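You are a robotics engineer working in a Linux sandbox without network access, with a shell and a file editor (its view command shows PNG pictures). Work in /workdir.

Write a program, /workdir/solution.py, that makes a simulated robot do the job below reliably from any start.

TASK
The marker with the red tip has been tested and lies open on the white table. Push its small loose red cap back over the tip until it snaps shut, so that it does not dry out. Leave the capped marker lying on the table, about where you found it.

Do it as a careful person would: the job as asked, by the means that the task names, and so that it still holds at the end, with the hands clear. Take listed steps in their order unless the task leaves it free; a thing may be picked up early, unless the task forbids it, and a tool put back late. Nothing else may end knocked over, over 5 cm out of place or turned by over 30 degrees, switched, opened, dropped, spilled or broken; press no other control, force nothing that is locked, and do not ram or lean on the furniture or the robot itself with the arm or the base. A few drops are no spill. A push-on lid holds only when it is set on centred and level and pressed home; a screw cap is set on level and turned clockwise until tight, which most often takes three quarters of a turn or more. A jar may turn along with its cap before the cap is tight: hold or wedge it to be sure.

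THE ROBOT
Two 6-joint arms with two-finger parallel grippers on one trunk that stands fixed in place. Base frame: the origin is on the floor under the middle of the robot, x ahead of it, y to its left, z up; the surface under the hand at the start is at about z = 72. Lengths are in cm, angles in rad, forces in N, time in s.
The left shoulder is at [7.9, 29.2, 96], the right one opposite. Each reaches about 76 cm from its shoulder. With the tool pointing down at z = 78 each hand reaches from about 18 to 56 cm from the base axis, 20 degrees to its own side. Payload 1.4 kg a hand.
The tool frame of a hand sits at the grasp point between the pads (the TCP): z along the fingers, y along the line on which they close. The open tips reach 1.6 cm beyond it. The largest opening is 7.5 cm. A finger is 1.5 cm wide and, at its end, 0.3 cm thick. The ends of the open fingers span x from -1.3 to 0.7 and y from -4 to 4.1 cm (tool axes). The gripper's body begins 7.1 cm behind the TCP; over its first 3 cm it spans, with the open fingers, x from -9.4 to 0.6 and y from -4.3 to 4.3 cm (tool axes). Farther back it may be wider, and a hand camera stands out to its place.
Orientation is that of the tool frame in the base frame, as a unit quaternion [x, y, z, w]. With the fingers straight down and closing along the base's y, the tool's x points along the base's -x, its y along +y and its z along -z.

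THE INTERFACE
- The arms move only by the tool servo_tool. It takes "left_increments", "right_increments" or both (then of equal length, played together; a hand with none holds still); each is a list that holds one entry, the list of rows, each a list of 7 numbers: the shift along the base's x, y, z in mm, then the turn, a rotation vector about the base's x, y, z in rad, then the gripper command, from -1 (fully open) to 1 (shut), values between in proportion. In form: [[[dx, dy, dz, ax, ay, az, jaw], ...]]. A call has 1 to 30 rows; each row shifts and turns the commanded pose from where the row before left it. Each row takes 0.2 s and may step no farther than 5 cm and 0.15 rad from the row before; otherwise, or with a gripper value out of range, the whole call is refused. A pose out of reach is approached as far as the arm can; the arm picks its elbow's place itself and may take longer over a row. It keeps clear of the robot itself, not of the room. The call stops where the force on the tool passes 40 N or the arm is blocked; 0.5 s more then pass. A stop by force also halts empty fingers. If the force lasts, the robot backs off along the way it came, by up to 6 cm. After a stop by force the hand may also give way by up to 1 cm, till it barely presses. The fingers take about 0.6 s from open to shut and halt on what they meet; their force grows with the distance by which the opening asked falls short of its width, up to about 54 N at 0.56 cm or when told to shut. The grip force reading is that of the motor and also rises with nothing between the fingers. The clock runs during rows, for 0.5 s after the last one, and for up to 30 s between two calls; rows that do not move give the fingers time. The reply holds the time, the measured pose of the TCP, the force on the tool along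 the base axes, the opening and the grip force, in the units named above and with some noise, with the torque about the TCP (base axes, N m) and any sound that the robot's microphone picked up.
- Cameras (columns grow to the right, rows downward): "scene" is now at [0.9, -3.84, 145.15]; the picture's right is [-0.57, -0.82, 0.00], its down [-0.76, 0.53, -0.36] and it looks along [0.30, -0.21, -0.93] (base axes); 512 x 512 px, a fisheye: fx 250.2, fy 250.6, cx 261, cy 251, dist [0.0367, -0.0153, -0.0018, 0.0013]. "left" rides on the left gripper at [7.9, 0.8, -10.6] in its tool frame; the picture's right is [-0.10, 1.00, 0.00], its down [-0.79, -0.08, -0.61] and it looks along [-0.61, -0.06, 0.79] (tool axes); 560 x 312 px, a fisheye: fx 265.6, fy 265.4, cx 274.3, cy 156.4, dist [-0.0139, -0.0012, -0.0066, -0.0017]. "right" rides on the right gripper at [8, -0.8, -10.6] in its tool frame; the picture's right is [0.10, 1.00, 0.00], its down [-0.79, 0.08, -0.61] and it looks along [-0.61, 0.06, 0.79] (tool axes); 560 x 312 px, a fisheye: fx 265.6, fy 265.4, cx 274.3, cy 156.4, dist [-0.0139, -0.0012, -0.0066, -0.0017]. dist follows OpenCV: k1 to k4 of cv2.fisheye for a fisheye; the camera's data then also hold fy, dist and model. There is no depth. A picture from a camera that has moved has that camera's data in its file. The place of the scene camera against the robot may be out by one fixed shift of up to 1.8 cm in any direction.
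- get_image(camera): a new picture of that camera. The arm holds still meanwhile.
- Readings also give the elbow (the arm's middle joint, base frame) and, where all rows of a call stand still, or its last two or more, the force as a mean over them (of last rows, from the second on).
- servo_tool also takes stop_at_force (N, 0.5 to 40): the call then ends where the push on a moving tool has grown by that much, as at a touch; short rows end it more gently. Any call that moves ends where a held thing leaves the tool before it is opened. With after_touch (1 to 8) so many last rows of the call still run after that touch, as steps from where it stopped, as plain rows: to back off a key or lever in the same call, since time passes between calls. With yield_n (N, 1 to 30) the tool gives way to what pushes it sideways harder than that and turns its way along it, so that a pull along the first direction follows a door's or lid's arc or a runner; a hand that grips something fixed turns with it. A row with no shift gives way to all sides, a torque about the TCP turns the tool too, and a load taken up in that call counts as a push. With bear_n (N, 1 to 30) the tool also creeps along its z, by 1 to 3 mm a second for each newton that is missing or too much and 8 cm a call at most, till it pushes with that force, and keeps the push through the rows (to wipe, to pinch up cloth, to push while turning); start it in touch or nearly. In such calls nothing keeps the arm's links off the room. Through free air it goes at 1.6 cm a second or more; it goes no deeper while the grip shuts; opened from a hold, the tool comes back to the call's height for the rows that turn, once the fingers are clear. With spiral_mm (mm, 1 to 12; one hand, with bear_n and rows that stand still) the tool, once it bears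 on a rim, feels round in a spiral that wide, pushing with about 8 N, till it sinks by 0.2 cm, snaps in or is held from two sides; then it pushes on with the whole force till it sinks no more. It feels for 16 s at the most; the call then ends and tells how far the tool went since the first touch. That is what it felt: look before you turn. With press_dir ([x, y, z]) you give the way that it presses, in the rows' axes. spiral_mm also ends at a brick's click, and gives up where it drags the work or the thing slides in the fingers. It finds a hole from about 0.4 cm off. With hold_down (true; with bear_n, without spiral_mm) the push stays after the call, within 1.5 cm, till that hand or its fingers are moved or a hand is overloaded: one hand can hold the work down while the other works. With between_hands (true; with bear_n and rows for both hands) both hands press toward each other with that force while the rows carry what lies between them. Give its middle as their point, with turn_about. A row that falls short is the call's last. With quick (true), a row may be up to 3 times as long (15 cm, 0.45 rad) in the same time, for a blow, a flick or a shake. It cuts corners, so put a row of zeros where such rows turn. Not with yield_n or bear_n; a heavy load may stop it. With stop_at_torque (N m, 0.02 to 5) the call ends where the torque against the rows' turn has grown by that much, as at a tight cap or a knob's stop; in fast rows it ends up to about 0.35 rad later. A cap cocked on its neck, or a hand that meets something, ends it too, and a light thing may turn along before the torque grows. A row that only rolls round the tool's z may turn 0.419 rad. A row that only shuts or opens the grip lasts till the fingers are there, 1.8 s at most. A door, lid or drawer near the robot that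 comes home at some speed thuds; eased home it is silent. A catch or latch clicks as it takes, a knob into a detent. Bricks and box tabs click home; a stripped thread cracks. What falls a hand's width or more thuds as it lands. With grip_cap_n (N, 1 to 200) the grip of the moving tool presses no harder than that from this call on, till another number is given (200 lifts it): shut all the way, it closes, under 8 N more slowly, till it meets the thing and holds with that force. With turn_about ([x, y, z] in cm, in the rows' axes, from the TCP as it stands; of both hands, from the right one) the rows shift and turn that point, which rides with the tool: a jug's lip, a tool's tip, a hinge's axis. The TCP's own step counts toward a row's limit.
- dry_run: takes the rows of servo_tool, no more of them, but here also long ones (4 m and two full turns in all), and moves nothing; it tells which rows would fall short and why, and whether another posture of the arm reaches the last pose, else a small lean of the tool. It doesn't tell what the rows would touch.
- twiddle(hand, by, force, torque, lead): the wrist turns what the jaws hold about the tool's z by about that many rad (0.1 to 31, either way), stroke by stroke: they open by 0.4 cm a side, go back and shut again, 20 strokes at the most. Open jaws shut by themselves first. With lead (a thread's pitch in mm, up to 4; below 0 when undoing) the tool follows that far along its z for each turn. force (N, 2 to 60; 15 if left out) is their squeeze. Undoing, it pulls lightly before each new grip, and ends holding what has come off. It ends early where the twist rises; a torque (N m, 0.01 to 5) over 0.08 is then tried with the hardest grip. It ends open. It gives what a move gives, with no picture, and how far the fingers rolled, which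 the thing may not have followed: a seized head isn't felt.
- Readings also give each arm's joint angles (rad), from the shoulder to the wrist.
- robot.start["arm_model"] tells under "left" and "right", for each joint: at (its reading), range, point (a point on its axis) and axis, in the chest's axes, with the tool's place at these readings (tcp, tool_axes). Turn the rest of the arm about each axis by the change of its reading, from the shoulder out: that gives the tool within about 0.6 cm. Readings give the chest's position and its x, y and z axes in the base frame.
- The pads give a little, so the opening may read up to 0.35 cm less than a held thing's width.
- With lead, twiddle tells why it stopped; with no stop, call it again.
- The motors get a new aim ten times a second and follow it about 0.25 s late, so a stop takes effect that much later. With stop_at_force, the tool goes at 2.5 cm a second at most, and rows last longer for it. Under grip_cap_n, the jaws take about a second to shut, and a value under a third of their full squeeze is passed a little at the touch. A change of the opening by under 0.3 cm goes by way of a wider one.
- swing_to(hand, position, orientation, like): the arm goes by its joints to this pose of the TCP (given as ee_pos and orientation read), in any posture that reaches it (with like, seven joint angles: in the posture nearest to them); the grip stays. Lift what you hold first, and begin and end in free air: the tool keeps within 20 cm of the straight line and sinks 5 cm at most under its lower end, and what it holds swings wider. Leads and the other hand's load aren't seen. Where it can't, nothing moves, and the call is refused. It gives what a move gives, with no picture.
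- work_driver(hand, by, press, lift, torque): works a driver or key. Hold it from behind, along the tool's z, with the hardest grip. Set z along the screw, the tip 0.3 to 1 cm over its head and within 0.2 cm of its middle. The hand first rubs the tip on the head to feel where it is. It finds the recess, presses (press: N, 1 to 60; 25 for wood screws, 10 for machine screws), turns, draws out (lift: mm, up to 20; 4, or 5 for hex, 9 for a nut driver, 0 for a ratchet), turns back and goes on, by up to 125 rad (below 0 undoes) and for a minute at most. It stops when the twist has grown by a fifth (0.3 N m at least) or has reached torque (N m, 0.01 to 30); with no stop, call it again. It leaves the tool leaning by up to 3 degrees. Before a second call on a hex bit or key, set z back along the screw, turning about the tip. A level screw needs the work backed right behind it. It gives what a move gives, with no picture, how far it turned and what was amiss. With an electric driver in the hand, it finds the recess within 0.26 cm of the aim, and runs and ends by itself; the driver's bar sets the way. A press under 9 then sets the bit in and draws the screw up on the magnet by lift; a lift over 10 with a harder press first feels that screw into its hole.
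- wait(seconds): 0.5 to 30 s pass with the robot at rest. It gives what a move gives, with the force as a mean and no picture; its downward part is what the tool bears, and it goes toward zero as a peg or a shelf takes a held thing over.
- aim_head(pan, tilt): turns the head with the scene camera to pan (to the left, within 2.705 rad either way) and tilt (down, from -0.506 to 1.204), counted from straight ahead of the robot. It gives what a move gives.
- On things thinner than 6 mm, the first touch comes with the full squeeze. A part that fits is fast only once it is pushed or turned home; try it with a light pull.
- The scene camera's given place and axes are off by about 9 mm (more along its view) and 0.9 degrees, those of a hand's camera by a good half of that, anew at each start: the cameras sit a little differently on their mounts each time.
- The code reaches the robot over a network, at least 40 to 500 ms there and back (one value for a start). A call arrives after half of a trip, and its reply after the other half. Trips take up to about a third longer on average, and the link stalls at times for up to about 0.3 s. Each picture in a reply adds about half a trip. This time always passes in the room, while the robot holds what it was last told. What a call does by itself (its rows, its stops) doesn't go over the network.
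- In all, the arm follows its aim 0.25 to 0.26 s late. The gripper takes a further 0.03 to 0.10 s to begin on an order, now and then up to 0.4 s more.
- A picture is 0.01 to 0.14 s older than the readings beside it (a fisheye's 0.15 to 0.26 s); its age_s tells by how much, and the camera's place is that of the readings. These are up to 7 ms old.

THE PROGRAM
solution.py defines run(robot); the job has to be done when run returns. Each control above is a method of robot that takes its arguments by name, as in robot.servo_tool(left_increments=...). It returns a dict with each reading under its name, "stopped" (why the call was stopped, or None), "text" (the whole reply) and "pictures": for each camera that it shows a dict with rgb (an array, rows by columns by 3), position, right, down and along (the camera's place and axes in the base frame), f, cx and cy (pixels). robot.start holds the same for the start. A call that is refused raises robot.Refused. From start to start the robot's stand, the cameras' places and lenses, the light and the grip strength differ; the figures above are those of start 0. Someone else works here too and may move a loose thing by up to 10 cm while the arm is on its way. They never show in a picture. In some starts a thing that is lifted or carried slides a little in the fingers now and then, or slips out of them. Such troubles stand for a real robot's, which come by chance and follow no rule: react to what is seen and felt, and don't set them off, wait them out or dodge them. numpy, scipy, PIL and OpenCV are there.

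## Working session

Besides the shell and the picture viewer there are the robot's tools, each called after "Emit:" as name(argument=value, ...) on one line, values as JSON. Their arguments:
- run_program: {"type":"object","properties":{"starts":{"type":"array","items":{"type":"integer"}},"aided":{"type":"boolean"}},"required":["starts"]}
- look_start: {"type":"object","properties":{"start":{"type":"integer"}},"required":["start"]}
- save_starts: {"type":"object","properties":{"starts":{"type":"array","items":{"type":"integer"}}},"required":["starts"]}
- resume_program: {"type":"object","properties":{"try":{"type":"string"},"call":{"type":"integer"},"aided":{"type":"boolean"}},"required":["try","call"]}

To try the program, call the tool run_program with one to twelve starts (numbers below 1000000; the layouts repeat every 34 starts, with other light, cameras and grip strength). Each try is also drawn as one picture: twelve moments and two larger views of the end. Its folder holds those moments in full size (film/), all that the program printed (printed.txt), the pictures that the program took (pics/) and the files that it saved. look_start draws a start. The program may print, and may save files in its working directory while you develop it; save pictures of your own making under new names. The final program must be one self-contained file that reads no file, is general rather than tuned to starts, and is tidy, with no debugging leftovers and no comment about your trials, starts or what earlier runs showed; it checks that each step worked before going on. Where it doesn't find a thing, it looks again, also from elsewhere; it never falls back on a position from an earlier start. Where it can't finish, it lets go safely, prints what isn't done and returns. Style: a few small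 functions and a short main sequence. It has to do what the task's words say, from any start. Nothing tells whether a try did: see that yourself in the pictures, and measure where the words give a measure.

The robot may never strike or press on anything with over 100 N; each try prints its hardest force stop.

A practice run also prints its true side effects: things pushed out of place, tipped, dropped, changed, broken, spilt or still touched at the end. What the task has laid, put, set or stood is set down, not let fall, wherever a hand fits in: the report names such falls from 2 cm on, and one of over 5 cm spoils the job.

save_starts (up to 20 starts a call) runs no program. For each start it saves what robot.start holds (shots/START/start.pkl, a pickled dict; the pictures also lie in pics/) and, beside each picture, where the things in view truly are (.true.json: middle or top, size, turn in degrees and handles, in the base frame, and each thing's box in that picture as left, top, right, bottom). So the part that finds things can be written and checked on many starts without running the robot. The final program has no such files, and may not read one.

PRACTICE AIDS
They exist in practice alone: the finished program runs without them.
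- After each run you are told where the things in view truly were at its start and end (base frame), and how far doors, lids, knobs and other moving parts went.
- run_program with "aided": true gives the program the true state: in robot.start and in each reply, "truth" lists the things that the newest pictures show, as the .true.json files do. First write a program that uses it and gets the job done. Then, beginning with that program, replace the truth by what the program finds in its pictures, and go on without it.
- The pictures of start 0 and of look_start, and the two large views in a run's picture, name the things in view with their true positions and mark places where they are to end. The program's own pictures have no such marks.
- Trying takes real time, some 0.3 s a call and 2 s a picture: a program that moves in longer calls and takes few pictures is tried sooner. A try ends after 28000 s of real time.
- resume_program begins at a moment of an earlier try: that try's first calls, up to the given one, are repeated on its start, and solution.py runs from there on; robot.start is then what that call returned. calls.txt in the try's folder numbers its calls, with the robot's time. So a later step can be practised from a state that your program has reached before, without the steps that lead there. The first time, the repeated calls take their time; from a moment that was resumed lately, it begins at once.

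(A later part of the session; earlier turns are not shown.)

View /tmp/m.png

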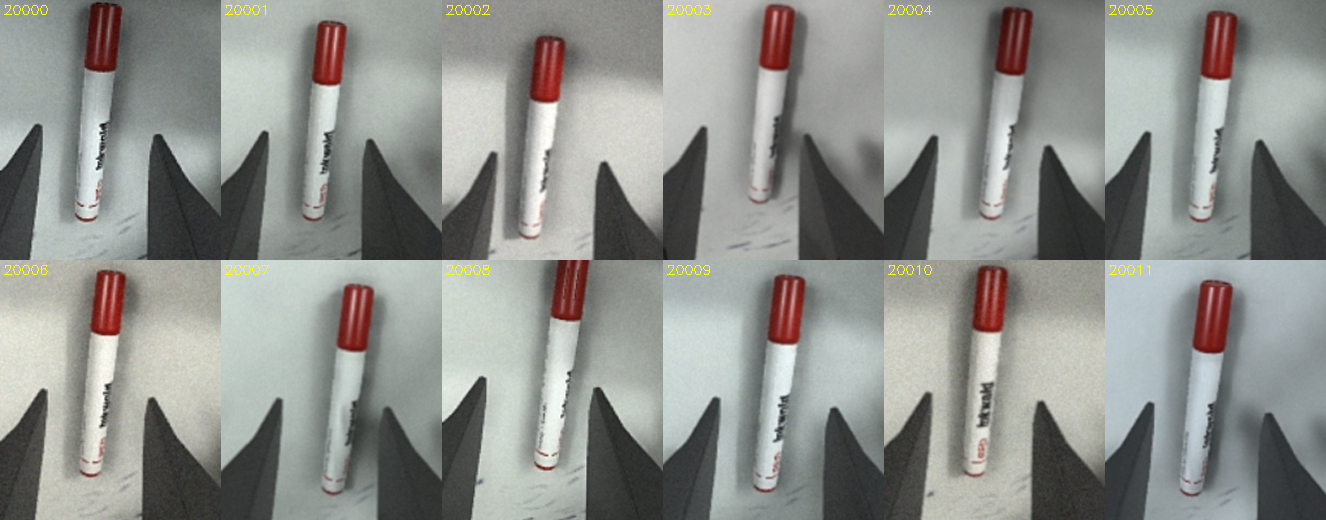

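Emit:
run_program(starts=[31000,31001,31002,31003,31004,31005,31006,31007,31008,31009,31010,31011])

```text
start 31000: the program ran to its end; ended at 176 s after 128 calls; force stops 0; side effects: none; picture: runs/023_start31000/film.png
truly, at the start (base frame, cm): marker middle [36.4, -15.0, 72.8], turned -90.0 degrees; refill pot cap middle [45.5, -32.5, 77.2], turned -2.0 degrees; ink refill pot middle [45.5, -32.5, 74.8], turned -2.0 degrees; marker cap middle [43.0, -1.0, 73.7], turned -90.0 degrees; refill pot cap middle [46.0, -40.5, 77.2], turned -16.0 degrees; ink refill pot middle [46.0, -40.5, 74.8], turned -16.0 degrees; ruler middle [43.8, 19.0, 72.1], turned -88.0 degrees; refill pot cap middle [45.0, -48.5, 77.2], turned -32.0 degrees; ink refill pot middle [45.0, -48.5, 74.8], turned -32.0 degrees
truly, at the end (base frame, cm): marker middle [36.5, -14.9, 72.8], turned -91.0 degrees; marker cap middle [30.9, -14.8, 72.9], turned 89.0 degrees; refill pot cap middle [45.5, -32.5, 77.2], turned -2.0 degrees; ink refill pot middle [45.5, -32.5, 74.8], turned -2.0 degrees; ruler middle [43.8, 19.0, 72.1], turned -88.0 degrees; refill pot cap middle [46.0, -40.5, 77.2], turned -16.0 degrees; ink refill pot middle [46.0, -40.5, 74.8], turned -16.0 degrees; refill pot cap middle [45.0, -48.5, 77.2], turned -32.0 degrees; ink refill pot middle [45.0, -48.5, 74.8], turned -32.0 degrees; marker cap middle [42.8, 46.8, 73.2], turned 178.0 degrees; marker cap middle [49.1, 46.8, 73.2], turned 2.0 degrees; paper strip middle [68.1, 17.6, 72.4], its own corners [[53.2, 22.2, 72.0], [53.3, 12.9, 73.8], [83.0, 13.2, 73.3], [82.9, 22.6, 72.0]], 100% lying open; marker middle [45.8, 51.7, 73.1], turned -2.0 degrees; marker middle [42.8, 52.3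, 73.1], turned 178.0 degrees; tray of untested markers middle [47.5, 52.0, 72.7], turned -90.0 degrees; marker middle [49.1, 52.3, 73.1], turned 2.0 degrees
The marker is capped and lies where it was found.

start 31001: the program ran to its end; ended at 126 s after 107 calls; force stops 0; side effects: none; picture: runs/023_start31001/film.png
truly, at the start (base frame, cm): marker middle [41.4, -10.0, 72.8], turned -90.0 degrees; marker cap middle [48.0, 4.0, 73.7], turned -90.0 degrees; ruler middle [48.8, 24.0, 72.1], turned -88.0 degrees; refill pot cap middle [50.5, -27.5, 77.2], turned -2.0 degrees; ink refill pot middle [50.5, -27.5, 74.8], turned -2.0 degrees; refill pot cap middle [51.0, -35.5, 77.2], turned -16.0 degrees; ink refill pot middle [51.0, -35.5, 74.8], turned -16.0 degrees; paper strip middle [73.1, 22.6, 72.4], its own corners [[58.2, 27.2, 72.0], [58.3, 17.9, 73.8], [88.0, 18.2, 73.3], [87.9, 27.6, 72.0]], 100% lying open; refill pot cap middle [50.0, -43.5, 77.2], turned -32.0 degrees; marker cap middle [47.8, 51.8, 73.2], turned 178.0 degrees; ink refill pot middle [50.0, -43.5, 74.8], turned -32.0 degrees
truly, at the end (base frame, cm): marker middle [41.7, -10.1, 72.8], turned -90.0 degrees; marker cap middle [36.1, -10.1, 72.9], turned 90.0 degrees; refill pot cap middle [50.5, -27.5, 77.2], turned -2.0 degrees; ink refill pot middle [50.5, -27.5, 74.8], turned -2.0 degrees; ruler middle [48.8, 24.0, 72.1], turned -88.0 degrees; refill pot cap middle [51.0, -35.5, 77.2], turned -16.0 degrees; ink refill pot middle [51.0, -35.5, 74.8], turned -16.0 degrees; refill pot cap middle [50.0, -43.5, 77.2], turned -32.0 degrees; ink refill pot middle [50.0, -43.5, 74.8], turned -32.0 degrees; marker cap middle [47.8, 51.8, 73.2], turned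 178.0 degrees; marker cap middle [54.1, 51.8, 73.2], turned 2.0 degrees; paper strip middle [73.1, 22.6, 72.4], its own corners [[58.2, 27.2, 72.0], [58.3, 17.9, 73.8], [88.0, 18.2, 73.3], [87.9, 27.6, 72.0]], 100% lying open
The marker is capped and lies where it was found.

start 31002: the program ran to its end; ended at 141 s after 113 calls; force stops 0; side effects: none; picture: runs/023_start31002/film.png
truly, at the start (base frame, cm): marker middle [36.4, -10.0, 72.8], turned -90.0 degrees; marker cap middle [43.0, 4.0, 73.7], turned -90.0 degrees; refill pot cap middle [45.5, -27.5, 77.2], turned -2.0 degrees; ruler middle [43.8, 24.0, 72.1], turned -88.0 degrees; ink refill pot middle [45.5, -27.5, 74.8], turned -2.0 degrees; refill pot cap middle [46.0, -35.5, 77.2], turned -16.0 degrees; ink refill pot middle [46.0, -35.5, 74.8], turned -16.0 degrees; refill pot cap middle [45.0, -43.5, 77.2], turned -32.0 degrees; ink refill pot middle [45.0, -43.5, 74.8], turned -32.0 degrees
truly, at the end (base frame, cm): marker middle [36.2, -10.3, 72.8], turned -89.0 degrees; marker cap middle [30.6, -10.4, 72.9], turned 90.0 degrees; refill pot cap middle [45.5, -27.5, 77.2], turned -2.0 degrees; ink refill pot middle [45.5, -27.5, 74.8], turned -2.0 degrees; ruler middle [43.8, 24.0, 72.1], turned -88.0 degrees; refill pot cap middle [46.0, -35.5, 77.2], turned -16.0 degrees; ink refill pot middle [46.0, -35.5, 74.8], turned -16.0 degrees; refill pot cap middle [45.0, -43.5, 77.2], turned -32.0 degrees; ink refill pot middle [45.0, -43.5, 74.8], turned -32.0 degrees; paper strip middle [68.1, 22.6, 72.4], its own corners [[53.2, 27.2, 72.0], [53.3, 17.9, 73.8], [83.0, 18.2, 73.3], [82.9, 27.6, 72.0]], 100% lying open; marker cap middle [42.8, 51.8,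 73.2], turned 178.0 degrees; marker cap middle [49.1, 51.8, 73.2], turned 2.0 degrees; marker middle [45.8, 56.7, 73.1], turned -2.0 degrees
The marker is capped and lies where it was found.

start 31003: the program ran to its end; ended at 141 s after 100 calls; force stops 0; side effects: none; picture: runs/023_start31003/film.png
truly, at the start (base frame, cm): marker middle [36.4, -15.0, 72.8], turned -90.0 degrees; marker cap middle [43.0, -1.0, 73.7], turned -90.0 degrees; ruler middle [43.8, 19.0, 72.1], turned -88.0 degrees; refill pot cap middle [45.5, -32.5, 77.2], turned -2.0 degrees; ink refill pot middle [45.5, -32.5, 74.8], turned -2.0 degrees; refill pot cap middle [46.0, -40.5, 77.2], turned -16.0 degrees; ink refill pot middle [46.0, -40.5, 74.8], turned -16.0 degrees; refill pot cap middle [45.0, -48.5, 77.2], turned -32.0 degrees; ink refill pot middle [45.0, -48.5, 74.8], turned -32.0 degrees; paper strip middle [68.1, 17.6, 72.4], its own corners [[53.2, 22.2, 72.0], [53.3, 12.9, 73.8], [83.0, 13.2, 73.3], [82.9, 22.6, 72.0]], 100% lying open
truly, at the end (base frame, cm): marker middle [36.5, -14.6, 72.8], turned -90.0 degrees; marker cap middle [31.0, -14.7, 72.9], turned 90.0 degrees; refill pot cap middle [45.5, -32.5, 77.2], turned -2.0 degrees; ruler middle [43.8, 19.0, 72.1], turned -88.0 degrees; ink refill pot middle [45.5, -32.5, 74.8], turned -2.0 degrees; refill pot cap middle [46.0, -40.5, 77.2], turned -16.0 degrees; ink refill pot middle [46.0, -40.5, 74.8], turned -16.0 degrees; refill pot cap middle [45.0, -48.5, 77.2], turned -32.0 degrees; ink refill pot middle [45.0, -48.5, 74.8], turned -32.0 degrees; marker cap middle [42.8, 46.8, 73.2], turned 178.0 degrees; marker cap middle [49.1, 46.8, 73.2], turned 2.0 degrees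; paper strip middle [68.1, 17.6, 72.4], its own corners [[53.2, 22.2, 72.0], [53.3, 12.9, 73.8], [83.0, 13.2, 73.3], [82.9, 22.6, 72.0]], 100% lying open; marker middle [45.8, 51.7, 73.1], turned -2.0 degrees; marker middle [42.8, 52.3, 73.1], turned 178.0 degrees; tray of untested markers middle [47.5, 52.0, 72.7], turned -90.0 degrees; marker middle [49.1, 52.3, 73.1], turned 2.0 degrees
The marker is capped and lies where it was found.

start 31004: the program ran to its end; ended at 125 s after 108 calls; force stops 0; side effects: none; picture: runs/023_start31004/film.png
truly, at the start (base frame, cm): marker middle [41.4, -10.0, 72.8], turned -90.0 degrees; refill pot cap middle [50.5, -27.5, 77.2], turned -2.0 degrees; ink refill pot middle [50.5, -27.5, 74.8], turned -2.0 degrees; refill pot cap middle [51.0, -35.5, 77.2], turned -16.0 degrees; ink refill pot middle [51.0, -35.5, 74.8], turned -16.0 degrees; marker cap middle [48.0, 4.0, 73.7], turned -90.0 degrees; refill pot cap middle [50.0, -43.5, 77.2], turned -32.0 degrees; ink refill pot middle [50.0, -43.5, 74.8], turned -32.0 degrees; ruler middle [48.8, 24.0, 72.1], turned -88.0 degrees
truly, at the end (base frame, cm): marker middle [41.5, -9.7, 72.8], turned -89.0 degrees; marker cap middle [36.0, -9.8, 72.9], turned 90.0 degrees; refill pot cap middle [50.5, -27.5, 77.2], turned -2.0 degrees; ink refill pot middle [50.5, -27.5, 74.8], turned -2.0 degrees; ruler middle [48.8, 24.0, 72.1], turned -88.0 degrees; refill pot cap middle [51.0, -35.5, 77.2], turned -16.0 degrees; ink refill pot middle [51.0, -35.5, 74.8], turned -16.0 degrees; refill pot cap middle [50.0, -43.5, 77.2], turned -32.0 degrees; ink refill pot middle [50.0, -43.5, 74.8], turned -32.0 degrees; marker cap middle [47.8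, 51.8, 73.2], turned 178.0 degrees; paper strip middle [73.1, 22.6, 72.4], its own corners [[58.2, 27.2, 72.0], [58.3, 17.9, 73.8], [88.0, 18.2, 73.3], [87.9, 27.6, 72.0]], 100% lying open; marker cap middle [54.1, 51.8, 73.2], turned 2.0 degrees
The marker is capped and lies where it was found.

start 31005: the program ran to its end; ended at 144 s after 109 calls; force stops 0; side effects: none; picture: runs/023_start31005/film.png
truly, at the start (base frame, cm): marker middle [41.4, -10.0, 72.8], turned -90.0 degrees; ruler middle [48.8, 24.0, 72.1], turned -88.0 degrees; refill pot cap middle [50.5, -27.5, 77.2], turned -2.0 degrees; marker cap middle [48.0, 4.0, 73.7], turned -90.0 degrees; ink refill pot middle [50.5, -27.5, 74.8], turned -2.0 degrees; refill pot cap middle [51.0, -35.5, 77.2], turned -16.0 degrees; ink refill pot middle [51.0, -35.5, 74.8], turned -16.0 degrees; refill pot cap middle [50.0, -43.5, 77.2], turned -32.0 degrees; ink refill pot middle [50.0, -43.5, 74.8], turned -32.0 degrees; marker cap middle [47.8, 51.8, 73.2], turned 178.0 degrees; paper strip middle [73.1, 22.6, 72.4], its own corners [[58.2, 27.2, 72.0], [58.3, 17.9, 73.8], [88.0, 18.2, 73.3], [87.9, 27.6, 72.0]], 100% lying open; marker cap middle [54.1, 51.8, 73.2], turned 2.0 degrees; marker middle [50.8, 56.7, 73.1], turned -2.0 degrees
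truly, at the end (base frame, cm): marker middle [41.5, -10.3, 72.8], turned -89.0 degrees; marker cap middle [35.9, -10.3, 72.9], turned 90.0 degrees; refill pot cap middle [50.5, -27.5, 77.2], turned -2.0 degrees; ink refill pot middle [50.5, -27.5, 74.8], turned -2.0 degrees; ruler middle [48.8, 24.0, 72.1], turned -88.0 degrees; refill pot cap middle [51.0, -35.5, 77.2], turned -16.0 degrees; ink refill pot middle [51.0, -35.5, 74.8], turned -16.0 degrees; refill pot cap middle [50.0, -43.5, 77.2], turned -32.0 degrees; ink refill pot middle [50.0, -43.5, 74.8], turned -32.0 degrees; marker cap middle [47.8, 51.8, 73.2], turned 178.0 degrees; marker cap middle [54.1, 51.8, 73.2], turned 2.0 degrees; paper strip middle [73.1, 22.6, 72.4], its own corners [[58.2, 27.2, 72.0], [58.3, 17.9, 73.8], [88.0, 18.2, 73.3], [87.9, 27.6, 72.0]], 100% lying open
The marker is capped and lies where it was found.

start 31006: the program ran to its end; ended at 142 s after 112 calls; force stops 0; side effects: none; picture: runs/023_start31006/film.png
truly, at the start (base frame, cm): marker middle [41.4, -10.0, 72.8], turned -90.0 degrees; marker cap middle [48.0, 4.0, 73.7], turned -90.0 degrees; refill pot cap middle [50.5, -27.5, 77.2], turned -2.0 degrees; ruler middle [48.8, 24.0, 72.1], turned -88.0 degrees; ink refill pot middle [50.5, -27.5, 74.8], turned -2.0 degrees; refill pot cap middle [51.0, -35.5, 77.2], turned -16.0 degrees; ink refill pot middle [51.0, -35.5, 74.8], turned -16.0 degrees; refill pot cap middle [50.0, -43.5, 77.2], turned -32.0 degrees; ink refill pot middle [50.0, -43.5, 74.8], turned -32.0 degrees
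truly, at the end (base frame, cm): marker middle [41.5, -9.6, 72.8], turned -90.0 degrees; marker cap middle [35.9, -9.6, 72.9], turned 90.0 degrees; refill pot cap middle [50.5, -27.5, 77.2], turned -2.0 degrees; ink refill pot middle [50.5, -27.5, 74.8], turned -2.0 degrees; ruler middle [48.8, 24.0, 72.1], turned -88.0 degrees; refill pot cap middle [51.0, -35.5, 77.2], turned -16.0 degrees; ink refill pot middle [51.0, -35.5, 74.8], turned -16.0 degrees; refill pot cap middle [50.0, -43.5, 77.2], turned -32.0 degrees; ink refill pot middle [50.0, -43.5, 74.8], turned -32.0 degrees; marker cap middle [47.8, 51.8, 73.2], turned 178.0 degrees; paper strip middle [73.1, 22.6, 72.4], its own corners [[58.2, 27.2, 72.0], [58.3, 17.9, 73.8], [88.0, 18.2, 73.3], [87.9, 27.6, 72.0]], 100% lying open
The marker is capped and lies where it was found.

start 31007: the program ran to its end; ended at 156 s after 128 calls; force stops 0; side effects: none; picture: runs/023_start31007/film.png
truly, at the start (base frame, cm): marker middle [41.4, -10.0, 72.8], turned -90.0 degrees; marker cap middle [48.0, 4.0, 73.7], turned -90.0 degrees; refill pot cap middle [50.5, -27.5, 77.2], turned -2.0 degrees; ruler middle [48.8, 24.0, 72.1], turned -88.0 degrees; ink refill pot middle [50.5, -27.5, 74.8], turned -2.0 degrees; refill pot cap middle [51.0, -35.5, 77.2], turned -16.0 degrees; ink refill pot middle [51.0, -35.5, 74.8], turned -16.0 degrees; refill pot cap middle [50.0, -43.5, 77.2], turned -32.0 degrees; ink refill pot middle [50.0, -43.5, 74.8], turned -32.0 degrees
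truly, at the end (base frame, cm): marker middle [41.4, -9.9, 72.8], turned -91.0 degrees; marker cap middle [35.9, -9.8, 72.9], turned 88.0 degrees; refill pot cap middle [50.5, -27.5, 77.2], turned -2.0 degrees; ink refill pot middle [50.5, -27.5, 74.8], turned -2.0 degrees; ruler middle [48.8, 24.0, 72.1], turned -88.0 degrees; refill pot cap middle [51.0, -35.5, 77.2], turned -16.0 degrees; ink refill pot middle [51.0, -35.5, 74.8], turned -16.0 degrees; refill pot cap middle [50.0, -43.5, 77.2], turned -32.0 degrees; ink refill pot middle [50.0, -43.5, 74.8], turned -32.0 degrees; paper strip middle [73.1, 22.6, 72.4], its own corners [[58.2, 27.2, 72.0], [58.3, 17.9, 73.8], [88.0, 18.2, 73.3], [87.9, 27.6, 72.0]], 100% lying open
The marker is capped and lies where it was found.

start 31008: the program ran to its end; ended at 161 s after 108 calls; force stops 0; side effects: none; picture: runs/023_start31008/film.png
truly, at the start (base frame, cm): marker middle [31.4, -10.0, 72.8], turned -90.0 degrees; marker cap middle [38.0, 4.0, 73.7], turned -90.0 degrees; refill pot cap middle [40.5, -27.5, 77.2], turned -2.0 degrees; ink refill pot middle [40.5, -27.5, 74.8], turned -2.0 degrees; refill pot cap middle [41.0, -35.5, 77.2], turned -16.0 degrees; ink refill pot middle [41.0, -35.5, 74.8], turned -16.0 degrees; ruler middle [38.8, 24.0, 72.1], turned -88.0 degrees; refill pot cap middle [40.0, -43.5, 77.2], turned -32.0 degrees; ink refill pot middle [40.0, -43.5, 74.8], turned -32.0 degrees
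truly, at the end (base frame, cm): marker middle [31.4, -10.1, 72.8], turned -91.0 degrees; marker cap middle [25.9, -9.9, 72.9], turned 88.0 degrees; ruler middle [38.8, 24.0, 72.1], turned -88.0 degrees; refill pot cap middle [40.5, -27.5, 77.2], turned -2.0 degrees; ink refill pot middle [40.5, -27.5, 74.8], turned -2.0 degrees; refill pot cap middle [41.0, -35.5, 77.2], turned -16.0 degrees; ink refill pot middle [41.0, -35.5, 74.8], turned -16.0 degrees; refill pot cap middle [40.0, -43.5, 77.2], turned -32.0 degrees; ink refill pot middle [40.0, -43.5, 74.8], turned -32.0 degrees; paper strip middle [63.1, 22.6, 72.4], its own corners [[48.2, 27.2, 72.0], [48.3, 17.9, 73.8], [78.0, 18.2, 73.3], [77.9, 27.6, 72.0]], 100% lying open; marker cap middle [37.8, 51.8, 73.2], turned 178.0 degrees; marker cap middle [44.1, 51.8, 73.2], turned 2.0 degrees; marker middle [40.8, 56.7, 73.1], turned -2.0 degrees
The marker is capped and lies where it was found.

start 31009: the program ran to its end; ended at 298 s after 156 calls; force stops 0; side effects: none; picture: runs/023_start31009/film.png
truly, at the start (base frame, cm): marker middle [36.4, -10.0, 72.8], turned -90.0 degrees; refill pot cap middle [45.5, -27.5, 77.2], turned -2.0 degrees; ink refill pot middle [45.5, -27.5, 74.8], turned -2.0 degrees; marker cap middle [43.0, 4.0, 73.7], turned -90.0 degrees; refill pot cap middle [46.0, -35.5, 77.2], turned -16.0 degrees; ink refill pot middle [46.0, -35.5, 74.8], turned -16.0 degrees; ruler middle [43.8, 24.0, 72.1], turned -88.0 degrees; refill pot cap middle [45.0, -43.5, 77.2], turned -32.0 degrees; ink refill pot middle [45.0, -43.5, 74.8], turned -32.0 degrees; paper strip middle [68.1, 22.6, 72.4], its own corners [[53.2, 27.2, 72.0], [53.3, 17.9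, 73.8], [83.0, 18.2, 73.3], [82.9, 27.6, 72.0]], 100% lying open
truly, at the end (base frame, cm): marker middle [36.4, -10.0, 72.8], turned -90.0 degrees; refill pot cap middle [45.5, -27.5, 77.2], turned -2.0 degrees; ink refill pot middle [45.5, -27.5, 74.8], turned -2.0 degrees; refill pot cap middle [46.0, -35.5, 77.2], turned -16.0 degrees; ruler middle [43.8, 24.0, 72.1], turned -88.0 degrees; ink refill pot middle [46.0, -35.5, 74.8], turned -16.0 degrees; marker cap middle [43.2, 4.3, 73.7], turned -92.0 degrees; refill pot cap middle [45.0, -43.5, 77.2], turned -32.0 degrees; ink refill pot middle [45.0, -43.5, 74.8], turned -32.0 degrees; paper strip middle [68.1, 22.6, 72.4], its own corners [[53.2, 27.2, 72.0], [53.3, 17.9, 73.8], [83.0, 18.2, 73.3], [82.9, 27.6, 72.0]], 100% lying open; marker cap middle [42.8, 51.8, 73.2], turned 178.0 degrees; marker cap middle [49.1, 51.8, 73.2], turned 2.0 degrees; marker middle [45.8, 56.7, 73.1], turned -2.0 degrees
Setback: the right hand cannot reach [ 39.4 -10.3  80.6].
Setback: the right hand cannot reach [ 39.4 -10.2  80.6].
Setback: the right hand cannot reach [ 39.3 -10.3  80.6].
Setback: the right hand cannot reach [ 39.4 -10.3  80.6].
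Setback: the right hand cannot reach [ 39.5 -10.2  80.6].
Setback: the right hand cannot reach [ 39.4 -10.2  80.6].
Not done: the marker is not capped.

start 31010: the program ran to its end; ended at 156 s after 105 calls; force stops 0; side effects: none; picture: runs/023_start31010/film.png
truly, at the start (base frame, cm): marker middle [36.4, -15.0, 72.8], turned -90.0 degrees; marker cap middle [43.0, -1.0, 73.7], turned -90.0 degrees; ruler middle [43.8, 19.0, 72.1], turned -88.0 degrees; refill pot cap middle [45.5, -32.5, 77.2], turned -2.0 degrees; ink refill pot middle [45.5, -32.5, 74.8], turned -2.0 degrees; refill pot cap middle [46.0, -40.5, 77.2], turned -16.0 degrees; ink refill pot middle [46.0, -40.5, 74.8], turned -16.0 degrees; refill pot cap middle [45.0, -48.5, 77.2], turned -32.0 degrees; paper strip middle [68.1, 17.6, 72.4], its own corners [[53.2, 22.2, 72.0], [53.3, 12.9, 73.8], [83.0, 13.2, 73.3], [82.9, 22.6, 72.0]], 100% lying open; ink refill pot middle [45.0, -48.5, 74.8], turned -32.0 degrees
truly, at the end (base frame, cm): marker middle [36.4, -15.3, 72.8], turned -92.0 degrees; marker cap middle [30.8, -15.2, 72.9], turned 88.0 degrees; refill pot cap middle [45.5, -32.5, 77.2], turned -2.0 degrees; ink refill pot middle [45.5, -32.5, 74.8], turned -2.0 degrees; ruler middle [43.8, 19.0, 72.1], turned -88.0 degrees; refill pot cap middle [46.0, -40.5, 77.2], turned -16.0 degrees; ink refill pot middle [46.0, -40.5, 74.8], turned -16.0 degrees; refill pot cap middle [45.0, -48.5, 77.2], turned -32.0 degrees; ink refill pot middle [45.0, -48.5, 74.8], turned -32.0 degrees; marker cap middle [42.8, 46.8, 73.2], turned 178.0 degrees; marker cap middle [49.1, 46.8, 73.2], turned 2.0 degrees; paper strip middle [68.1, 17.6, 72.4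], its own corners [[53.2, 22.2, 72.0], [53.3, 12.9, 73.8], [83.0, 13.2, 73.3], [82.9, 22.6, 72.0]], 100% lying open; marker middle [45.8, 51.7, 73.1], turned -2.0 degrees; marker middle [42.8, 52.3, 73.1], turned 178.0 degrees; tray of untested markers middle [47.5, 52.0, 72.7], turned -90.0 degrees; marker middle [49.1, 52.3, 73.1], turned 2.0 degrees
The marker is capped and lies where it was found.

start 31011: the program ran to its end; ended at 149 s after 107 calls; force stops 0; side effects: none; picture: runs/023_start31011/film.png
truly, at the start (base frame, cm): marker middle [41.4, -10.0, 72.8], turned -90.0 degrees; marker cap middle [48.0, 4.0, 73.7], turned -90.0 degrees; ruler middle [48.8, 24.0, 72.1], turned -88.0 degrees; refill pot cap middle [50.5, -27.5, 77.2], turned -2.0 degrees; ink refill pot middle [50.5, -27.5, 74.8], turned -2.0 degrees; refill pot cap middle [51.0, -35.5, 77.2], turned -16.0 degrees; ink refill pot middle [51.0, -35.5, 74.8], turned -16.0 degrees; refill pot cap middle [50.0, -43.5, 77.2], turned -32.0 degrees; paper strip middle [73.1, 22.6, 72.4], its own corners [[58.2, 27.2, 72.0], [58.3, 17.9, 73.8], [88.0, 18.2, 73.3], [87.9, 27.6, 72.0]], 100% lying open; ink refill pot middle [50.0, -43.5, 74.8], turned -32.0 degrees; marker cap middle [47.8, 51.8, 73.2], turned 178.0 degrees
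truly, at the end (base frame, cm): marker middle [41.4, -9.7, 72.8], turned -90.0 degrees; marker cap middle [35.9, -9.7, 72.9], turned 90.0 degrees; refill pot cap middle [50.5, -27.5, 77.2], turned -2.0 degrees; ink refill pot middle [50.5, -27.5, 74.8], turned -2.0 degrees; ruler middle [48.8, 24.0, 72.1], turned -88.0 degrees; refill pot cap middle [51.0, -35.5, 77.2], turned -16.0 degrees; ink refill pot middle [51.0, -35.5, 74.8], turned -16.0 degrees; refill pot cap middle [50.0, -43.5, 77.2], turned -32.0 degrees; ink refill pot middle [50.0, -43.5, 74.8], turned -32.0 degrees; marker cap middle [47.8, 51.8, 73.2], turned 178.0 degrees; paper strip middle [73.1, 22.6, 72.4], its own corners [[58.2, 27.2, 72.0], [58.3, 17.9, 73.8], [88.0, 18.2, 73.3], [87.9, 27.6, 72.0]], 100% lying open; marker cap middle [54.1, 51.8, 73.2], turned 2.0 degrees
The marker is capped and lies where it was found.
```

```bash
cd /workdir; md5sum solution.py clean_v2.py; cat p1_vision.py
```

```text
179feeefb5b6d4c71aa0a352d4645e0b  solution.py
179feeefb5b6d4c71aa0a352d4645e0b  clean_v2.py
"""Cap the red marker: the right hand holds the marker, the left hand pushes the cap on.

Lengths are in cm. A pose is a pair (position, rotation matrix) in the base frame.
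"""
import re
from collections import namedtuple
from functools import partial

import cv2
import numpy as np
from scipy.ndimage import map_coordinates
from scipy.optimize import least_squares
from scipy.spatial.transform import Rotation

AHEAD, LEFT, UP = np.eye(3)
TABLE = 72.0
SHOULDER = {"left": np.array([7.9, 29.2, 96.0]), "right": np.array([7.9, -29.2, 96.0])}
FINGERTIPS = np.array([[0.6, -3.9, 1.6], [0.6, 3.9, 1.6]])  # of the open hand, in its tool frame
FINGER_OUTLINES = (  # in pixels from each tip, in the left camera; the right one sees them mirrored
    [(-18.2, 25), (-2.2, 0.7), (0, 0), (2.8, 1), (6.8, 14), (7.4, 25)],
    [(-3.2, 25), (-4.2, 14), (-3.3, 1.5), (0, 0), (2, 1), (21, 25)],
)

BARREL_RADIUS, NIB_TO_TAIL, NIB_TO_SHOULDER = 0.8, 12.9, 2.45
CAP_RADIUS, CAP_TOP_RADIUS, CAP_HALF = 0.835, 0.765, 1.67
EDGE_LOSS = 0.6  # pixels that a red patch loses to its bright surroundings

WIDE, NARROW = 7.5, 4.2  # openings of the fingers
HIGH, LOW = 7.0, 3.0  # how far short of a grasp the hand stops to look
GRIP_BEHIND_NIB = 4.0
WORK = {"left": "cap", "right": "marker"}
LOOKOUTS = {
    "left": [(38, 3), (30, 3), (39, 12), (28, -6), (23, 4), (30, 12), (40, 18)],
    "right": [(31, -12), (24, -12), (38, -12), (31, -21), (31, -3), (38, -21), (22, -21)],
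}
TURNING_SPOT = np.array([39.0, 2.0, TABLE + 2.8])  # here the left wrist has room to stand a cap up

# The nib is raised to MEETING and points along LINE; ACROSS is level and NORMAL points upward.
MEETING = np.array([38.0, -4.0, TABLE + 8.3])
FRAME = Rotation.from_euler("ZY", [105, -25], degrees=True).as_matrix()
LINE, ACROSS, NORMAL = FRAME.T
NEAR, FAR = 1.8, 5.0  # gaps between cap and nib at which the cameras look
MOST_PUSH = 3.0  # how far the soft arms are sent beyond the place where the cap is home

Blob = namedtuple("Blob", "ray outline span")  # unit rays; span is the widest angle across it
Thing = namedtuple("Thing", "place axis")  # marker: nib, tail to nib; cap: middle, top to mouth


class Trouble(Exception):
    """A step did not work out."""


def norm(vector):
    return np.linalg.norm(vector)


def unit(vectors):
    return vectors / np.linalg.norm(vectors, axis=-1, keepdims=True)


def turn(axis, degrees):
    return Rotation.from_rotvec(axis * degrees, degrees=True).as_matrix()


# ---------------------------------------------------------------- seeing

class View:
    """One picture of a hand camera, placed in the base frame."""

    def __init__(self, picture, origin, axes):
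        self.origin, self.axes, self.focal = origin, axes, picture["f"]
        matrix = [[picture["f"], 0, picture["cx"]], [0, picture["fy"], picture["cy"]], [0, 0, 1]]
        self.lens = np.array(matrix, float), np.array(picture["dist"], float)
        image = picture["rgb"].astype(np.float32)
        least = image.min(axis=2)
        white = np.median(image[least >= np.percentile(least, 70)], axis=0)
        r, self.grey, b = cv2.split(cv2.GaussianBlur(image / white, (0, 0), 0.8))
        self.red = r - (self.grey + b) / 2
        self.redness = (r - self.grey - abs(self.grey - b)) / (r + 0.15)

    def rays(self, pixels):
        flat = cv2.fisheye.undistortPoints(np.array(pixels, float).reshape(-1, 1, 2), *self.lens)
        return unit(np.c_[flat[:, 0], np.ones(len(flat))]) @ self.axes

    def pixels(self, points):
        local = (points - self.origin) @ self.axes.T
        flat = (local[..., :2] / np.maximum(local[..., 2:], 0.1)).reshape(-1, 1, 2)
        return cv2.fisheye.distortPoints(flat, *self.lens).reshape(*points.shape[:-1], 2)

    def sample(self, layer, points):
        column, row = np.moveaxis(self.pixels(points), -1, 0)
        return map_coordinates(layer, [row, column], order=1)

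    def on_plane(self, ray, point, normal=UP):
        return self.origin + ray * ((point - self.origin) @ normal) / (ray @ normal)

    def blobs(self):
        """The strongly red patches, each outlined where its red has fallen to a half."""
        count, labels, stats, _ = cv2.connectedComponentsWithStats(np.uint8(self.redness > 0.2))
        for label in range(1, count):
            x, y, width, height, area = stats[label]
            if area < 4:
                continue
            x0, y0 = max(x - 4, 0), max(y - 4, 0)
            box = np.s_[y0:y + height + 4, x0:x + width + 4]
            red = self.red[box] * cv2.dilate(np.uint8(labels[box] == label), np.ones((3, 3)))
            inside = red - 0.5 * cv2.dilate(red, np.ones((5, 5)))
            fine = cv2.resize(inside, None, fx=4, fy=4, interpolation=cv2.INTER_LINEAR) > 0
            contours, _ = cv2.findContours(np.uint8(fine), cv2.RETR_EXTERNAL, cv2.CHAIN_APPROX_NONE)
            edge = max(contours, key=len)[:, 0]
            edge = edge[np.linspace(0, len(edge) - 1, 80).astype(int)]
            outline = self.rays((edge + 0.5) / 4 - 0.5 + [x0, y0])
            yield Blob(unit(outline.mean(axis=0)), outline, np.arccos(min((outline @ outline.T).min(), 1)))


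def find_fingertips(pictures, hand, expected):
    """The pixels of the two open fingertips: what stays dark in all the pictures."""
    brightest = np.max([picture["rgb"].max(axis=2) for picture in pictures], axis=0)
    outlines = FINGER_OUTLINES if hand == "left" else np.multiply(FINGER_OUTLINES[::-1], [-1, 1])
    tips = []
    for outline, near in zip(outlines, expected.round().astype(int)):
        wedge = np.full((4 * 32, 4 * 48), 255, np.uint8)
        cv2.fillPoly(wedge, [np.int32(np.round(4 * np.add(outline, [24, 8])))], 0)
        window = brightest[near[1] - 38:near[1] + 54, near[0] - 54:near[0] + 54]
        window = cv2.resize(window, None, fx=4, fy=4, interpolation=cv2.INTER_CUBIC)
        match = cv2.matchTemplate(window, cv2.GaussianBlur(wedge, (0, 0), 3), cv2.TM_CCOEFF_NORMED)
        _, score, _, corner = cv2.minMaxLoc(match)
        tips.append((near - 30 + np.divide(corner, 4) - 0.375, score))
    return np.array([tip for tip, _ in tips]), min(score for _, score in tips)


def fit_cap(view, blob, guess, frame, shift_sd, turn_sd):
    """Fit the cap's silhouette to a blob, parts of which may be hidden.

    The guess is trusted to shift_sd (cm) and turn_sd (degrees) along the axes of frame.
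    Returns the cap and the misfit of each outline point in pixels (positive: outside).
    """
    angles = np.linspace(0, np.pi, 31)[:, None]
    lengthwise, crosswise = np.cos(angles), np.sin(angles)
    spread = np.r_[shift_sd, turn_sd]

    def cap(change):
        change = change * spread
        return Thing(guess.place + frame @ change[:3], turn(frame @ change[3:], 1) @ guess.axis)

    def misfit(change):
        middle, axis = cap(change)
        sight = middle - view.origin
        offset = blob.outline * (blob.outline @ sight)[:, None] - sight
        cos = blob.outline @ axis
        sin = np.sqrt(np.maximum(1 - cos ** 2, 1e-6))
        along = offset @ axis / sin
        across = abs((offset * np.cross(blob.outline, axis)).sum(axis=1)) / sin
        end, rim = CAP_HALF * sin * lengthwise, np.hypot(cos * lengthwise, crosswise)
        extent = np.maximum(CAP_RADIUS * rim + end, CAP_TOP_RADIUS * rim - end)
        beyond = (along * lengthwise + across * crosswise - extent).max(axis=0)
        return beyond * view.focal / norm(sight) + EDGE_LOSS

    def residuals(change):
        pixels = misfit(change)
        return np.r_[1.5 * pixels / (1 + pixels ** 2) ** np.where(pixels < 0, 0.5, 0.25), change]

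    best = least_squares(residuals, np.zeros(6), max_nfev=40).x
    return cap(best), misfit(best)


def within_reach(place):
    return 12 < place[0] < 62 and -32 < place[1] < 30


def find_cap(view):
    """The loose cap on the table, or None. Its taper tells mouth from top, except from above."""
    lying = [(turn(UP, degrees) @ AHEAD, CAP_RADIUS, 0.06) for degrees in range(0, 360, 45)]
    found, least = None, 0.11
    for blob in view.blobs():
        standing = [(-UP, CAP_HALF, 0), (UP, CAP_HALF, 0.3 * blob.ray[2] ** 6)]
        for axis, height, handicap in standing + lying:
            place = view.on_plane(blob.ray, (TABLE + height) * UP)
            distance = norm(place - view.origin)
            if within_reach(place) and 1.4 < blob.span * distance < 4.6:
                cap, misfit = fit_cap(view, blob, Thing(place, axis), np.eye(3), (3, 3, 0.5), (3, 3, 40))
                pixels = abs(misfit).mean() + 0.05 * abs(cap.place[2] - place[2]) + handicap
                error = pixels * distance / view.focal
                if error < least:
                    found, least = cap, error
    return found


def trace_barrel(view, front, length):
    """The way from tail to front in which a barrel with a red tail shows best, and how well."""
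    axes = np.array([turn(UP, degrees) @ AHEAD for degrees in range(360)])[:, None]
    middles = front - axes * np.linspace(3, length - 1, 19)[:, None]
    sides = unit(np.cross(axes, middles - view.origin))
    shade = [np.log(view.sample(view.grey, middles + sides * offset) + 0.05)
             for offset in (-1.05, -0.55, 0.55, 1.05)]
    edges = np.clip(shade[1] - shade[0], -0.1, 0.25) + np.clip(shade[2] - shade[3], -0.1, 0.25)
    ends = front - axes * np.linspace(length - 1, length + 1.5, 26)[:, None]
    tail = np.mean([view.sample(view.redness, ends + sides[:, -1:] * offset)
                    for offset in (-0.4, -0.2, 0, 0.2, 0.4)], axis=0).max(axis=1)
    score = edges.mean(axis=1) * np.clip(tail / 0.06, 0, 1)
    return axes[score.argmax(), 0], score.max()


def find_marker(view, capped):
    """The marker on the table, open or capped, or None."""
    least, most, behind_nib = (2.4, 4.6, NIB_TO_SHOULDER - CAP_HALF) if capped else (0.25, 1.0, 0)
    found, best = None, 0.035
    for blob in view.blobs():
        front = view.on_plane(blob.ray, (TABLE + BARREL_RADIUS) * UP)
        if within_reach(front) and least < blob.span * norm(front - view.origin) < most:
            axis, score = trace_barrel(view, front, NIB_TO_TAIL - behind_nib)
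            score *= view.sample(view.redness, front[None])[0]  # a sliver of the tail is paler
            if score > best:
                found, best = Thing(front + behind_nib * axis, axis), score
    return found
```

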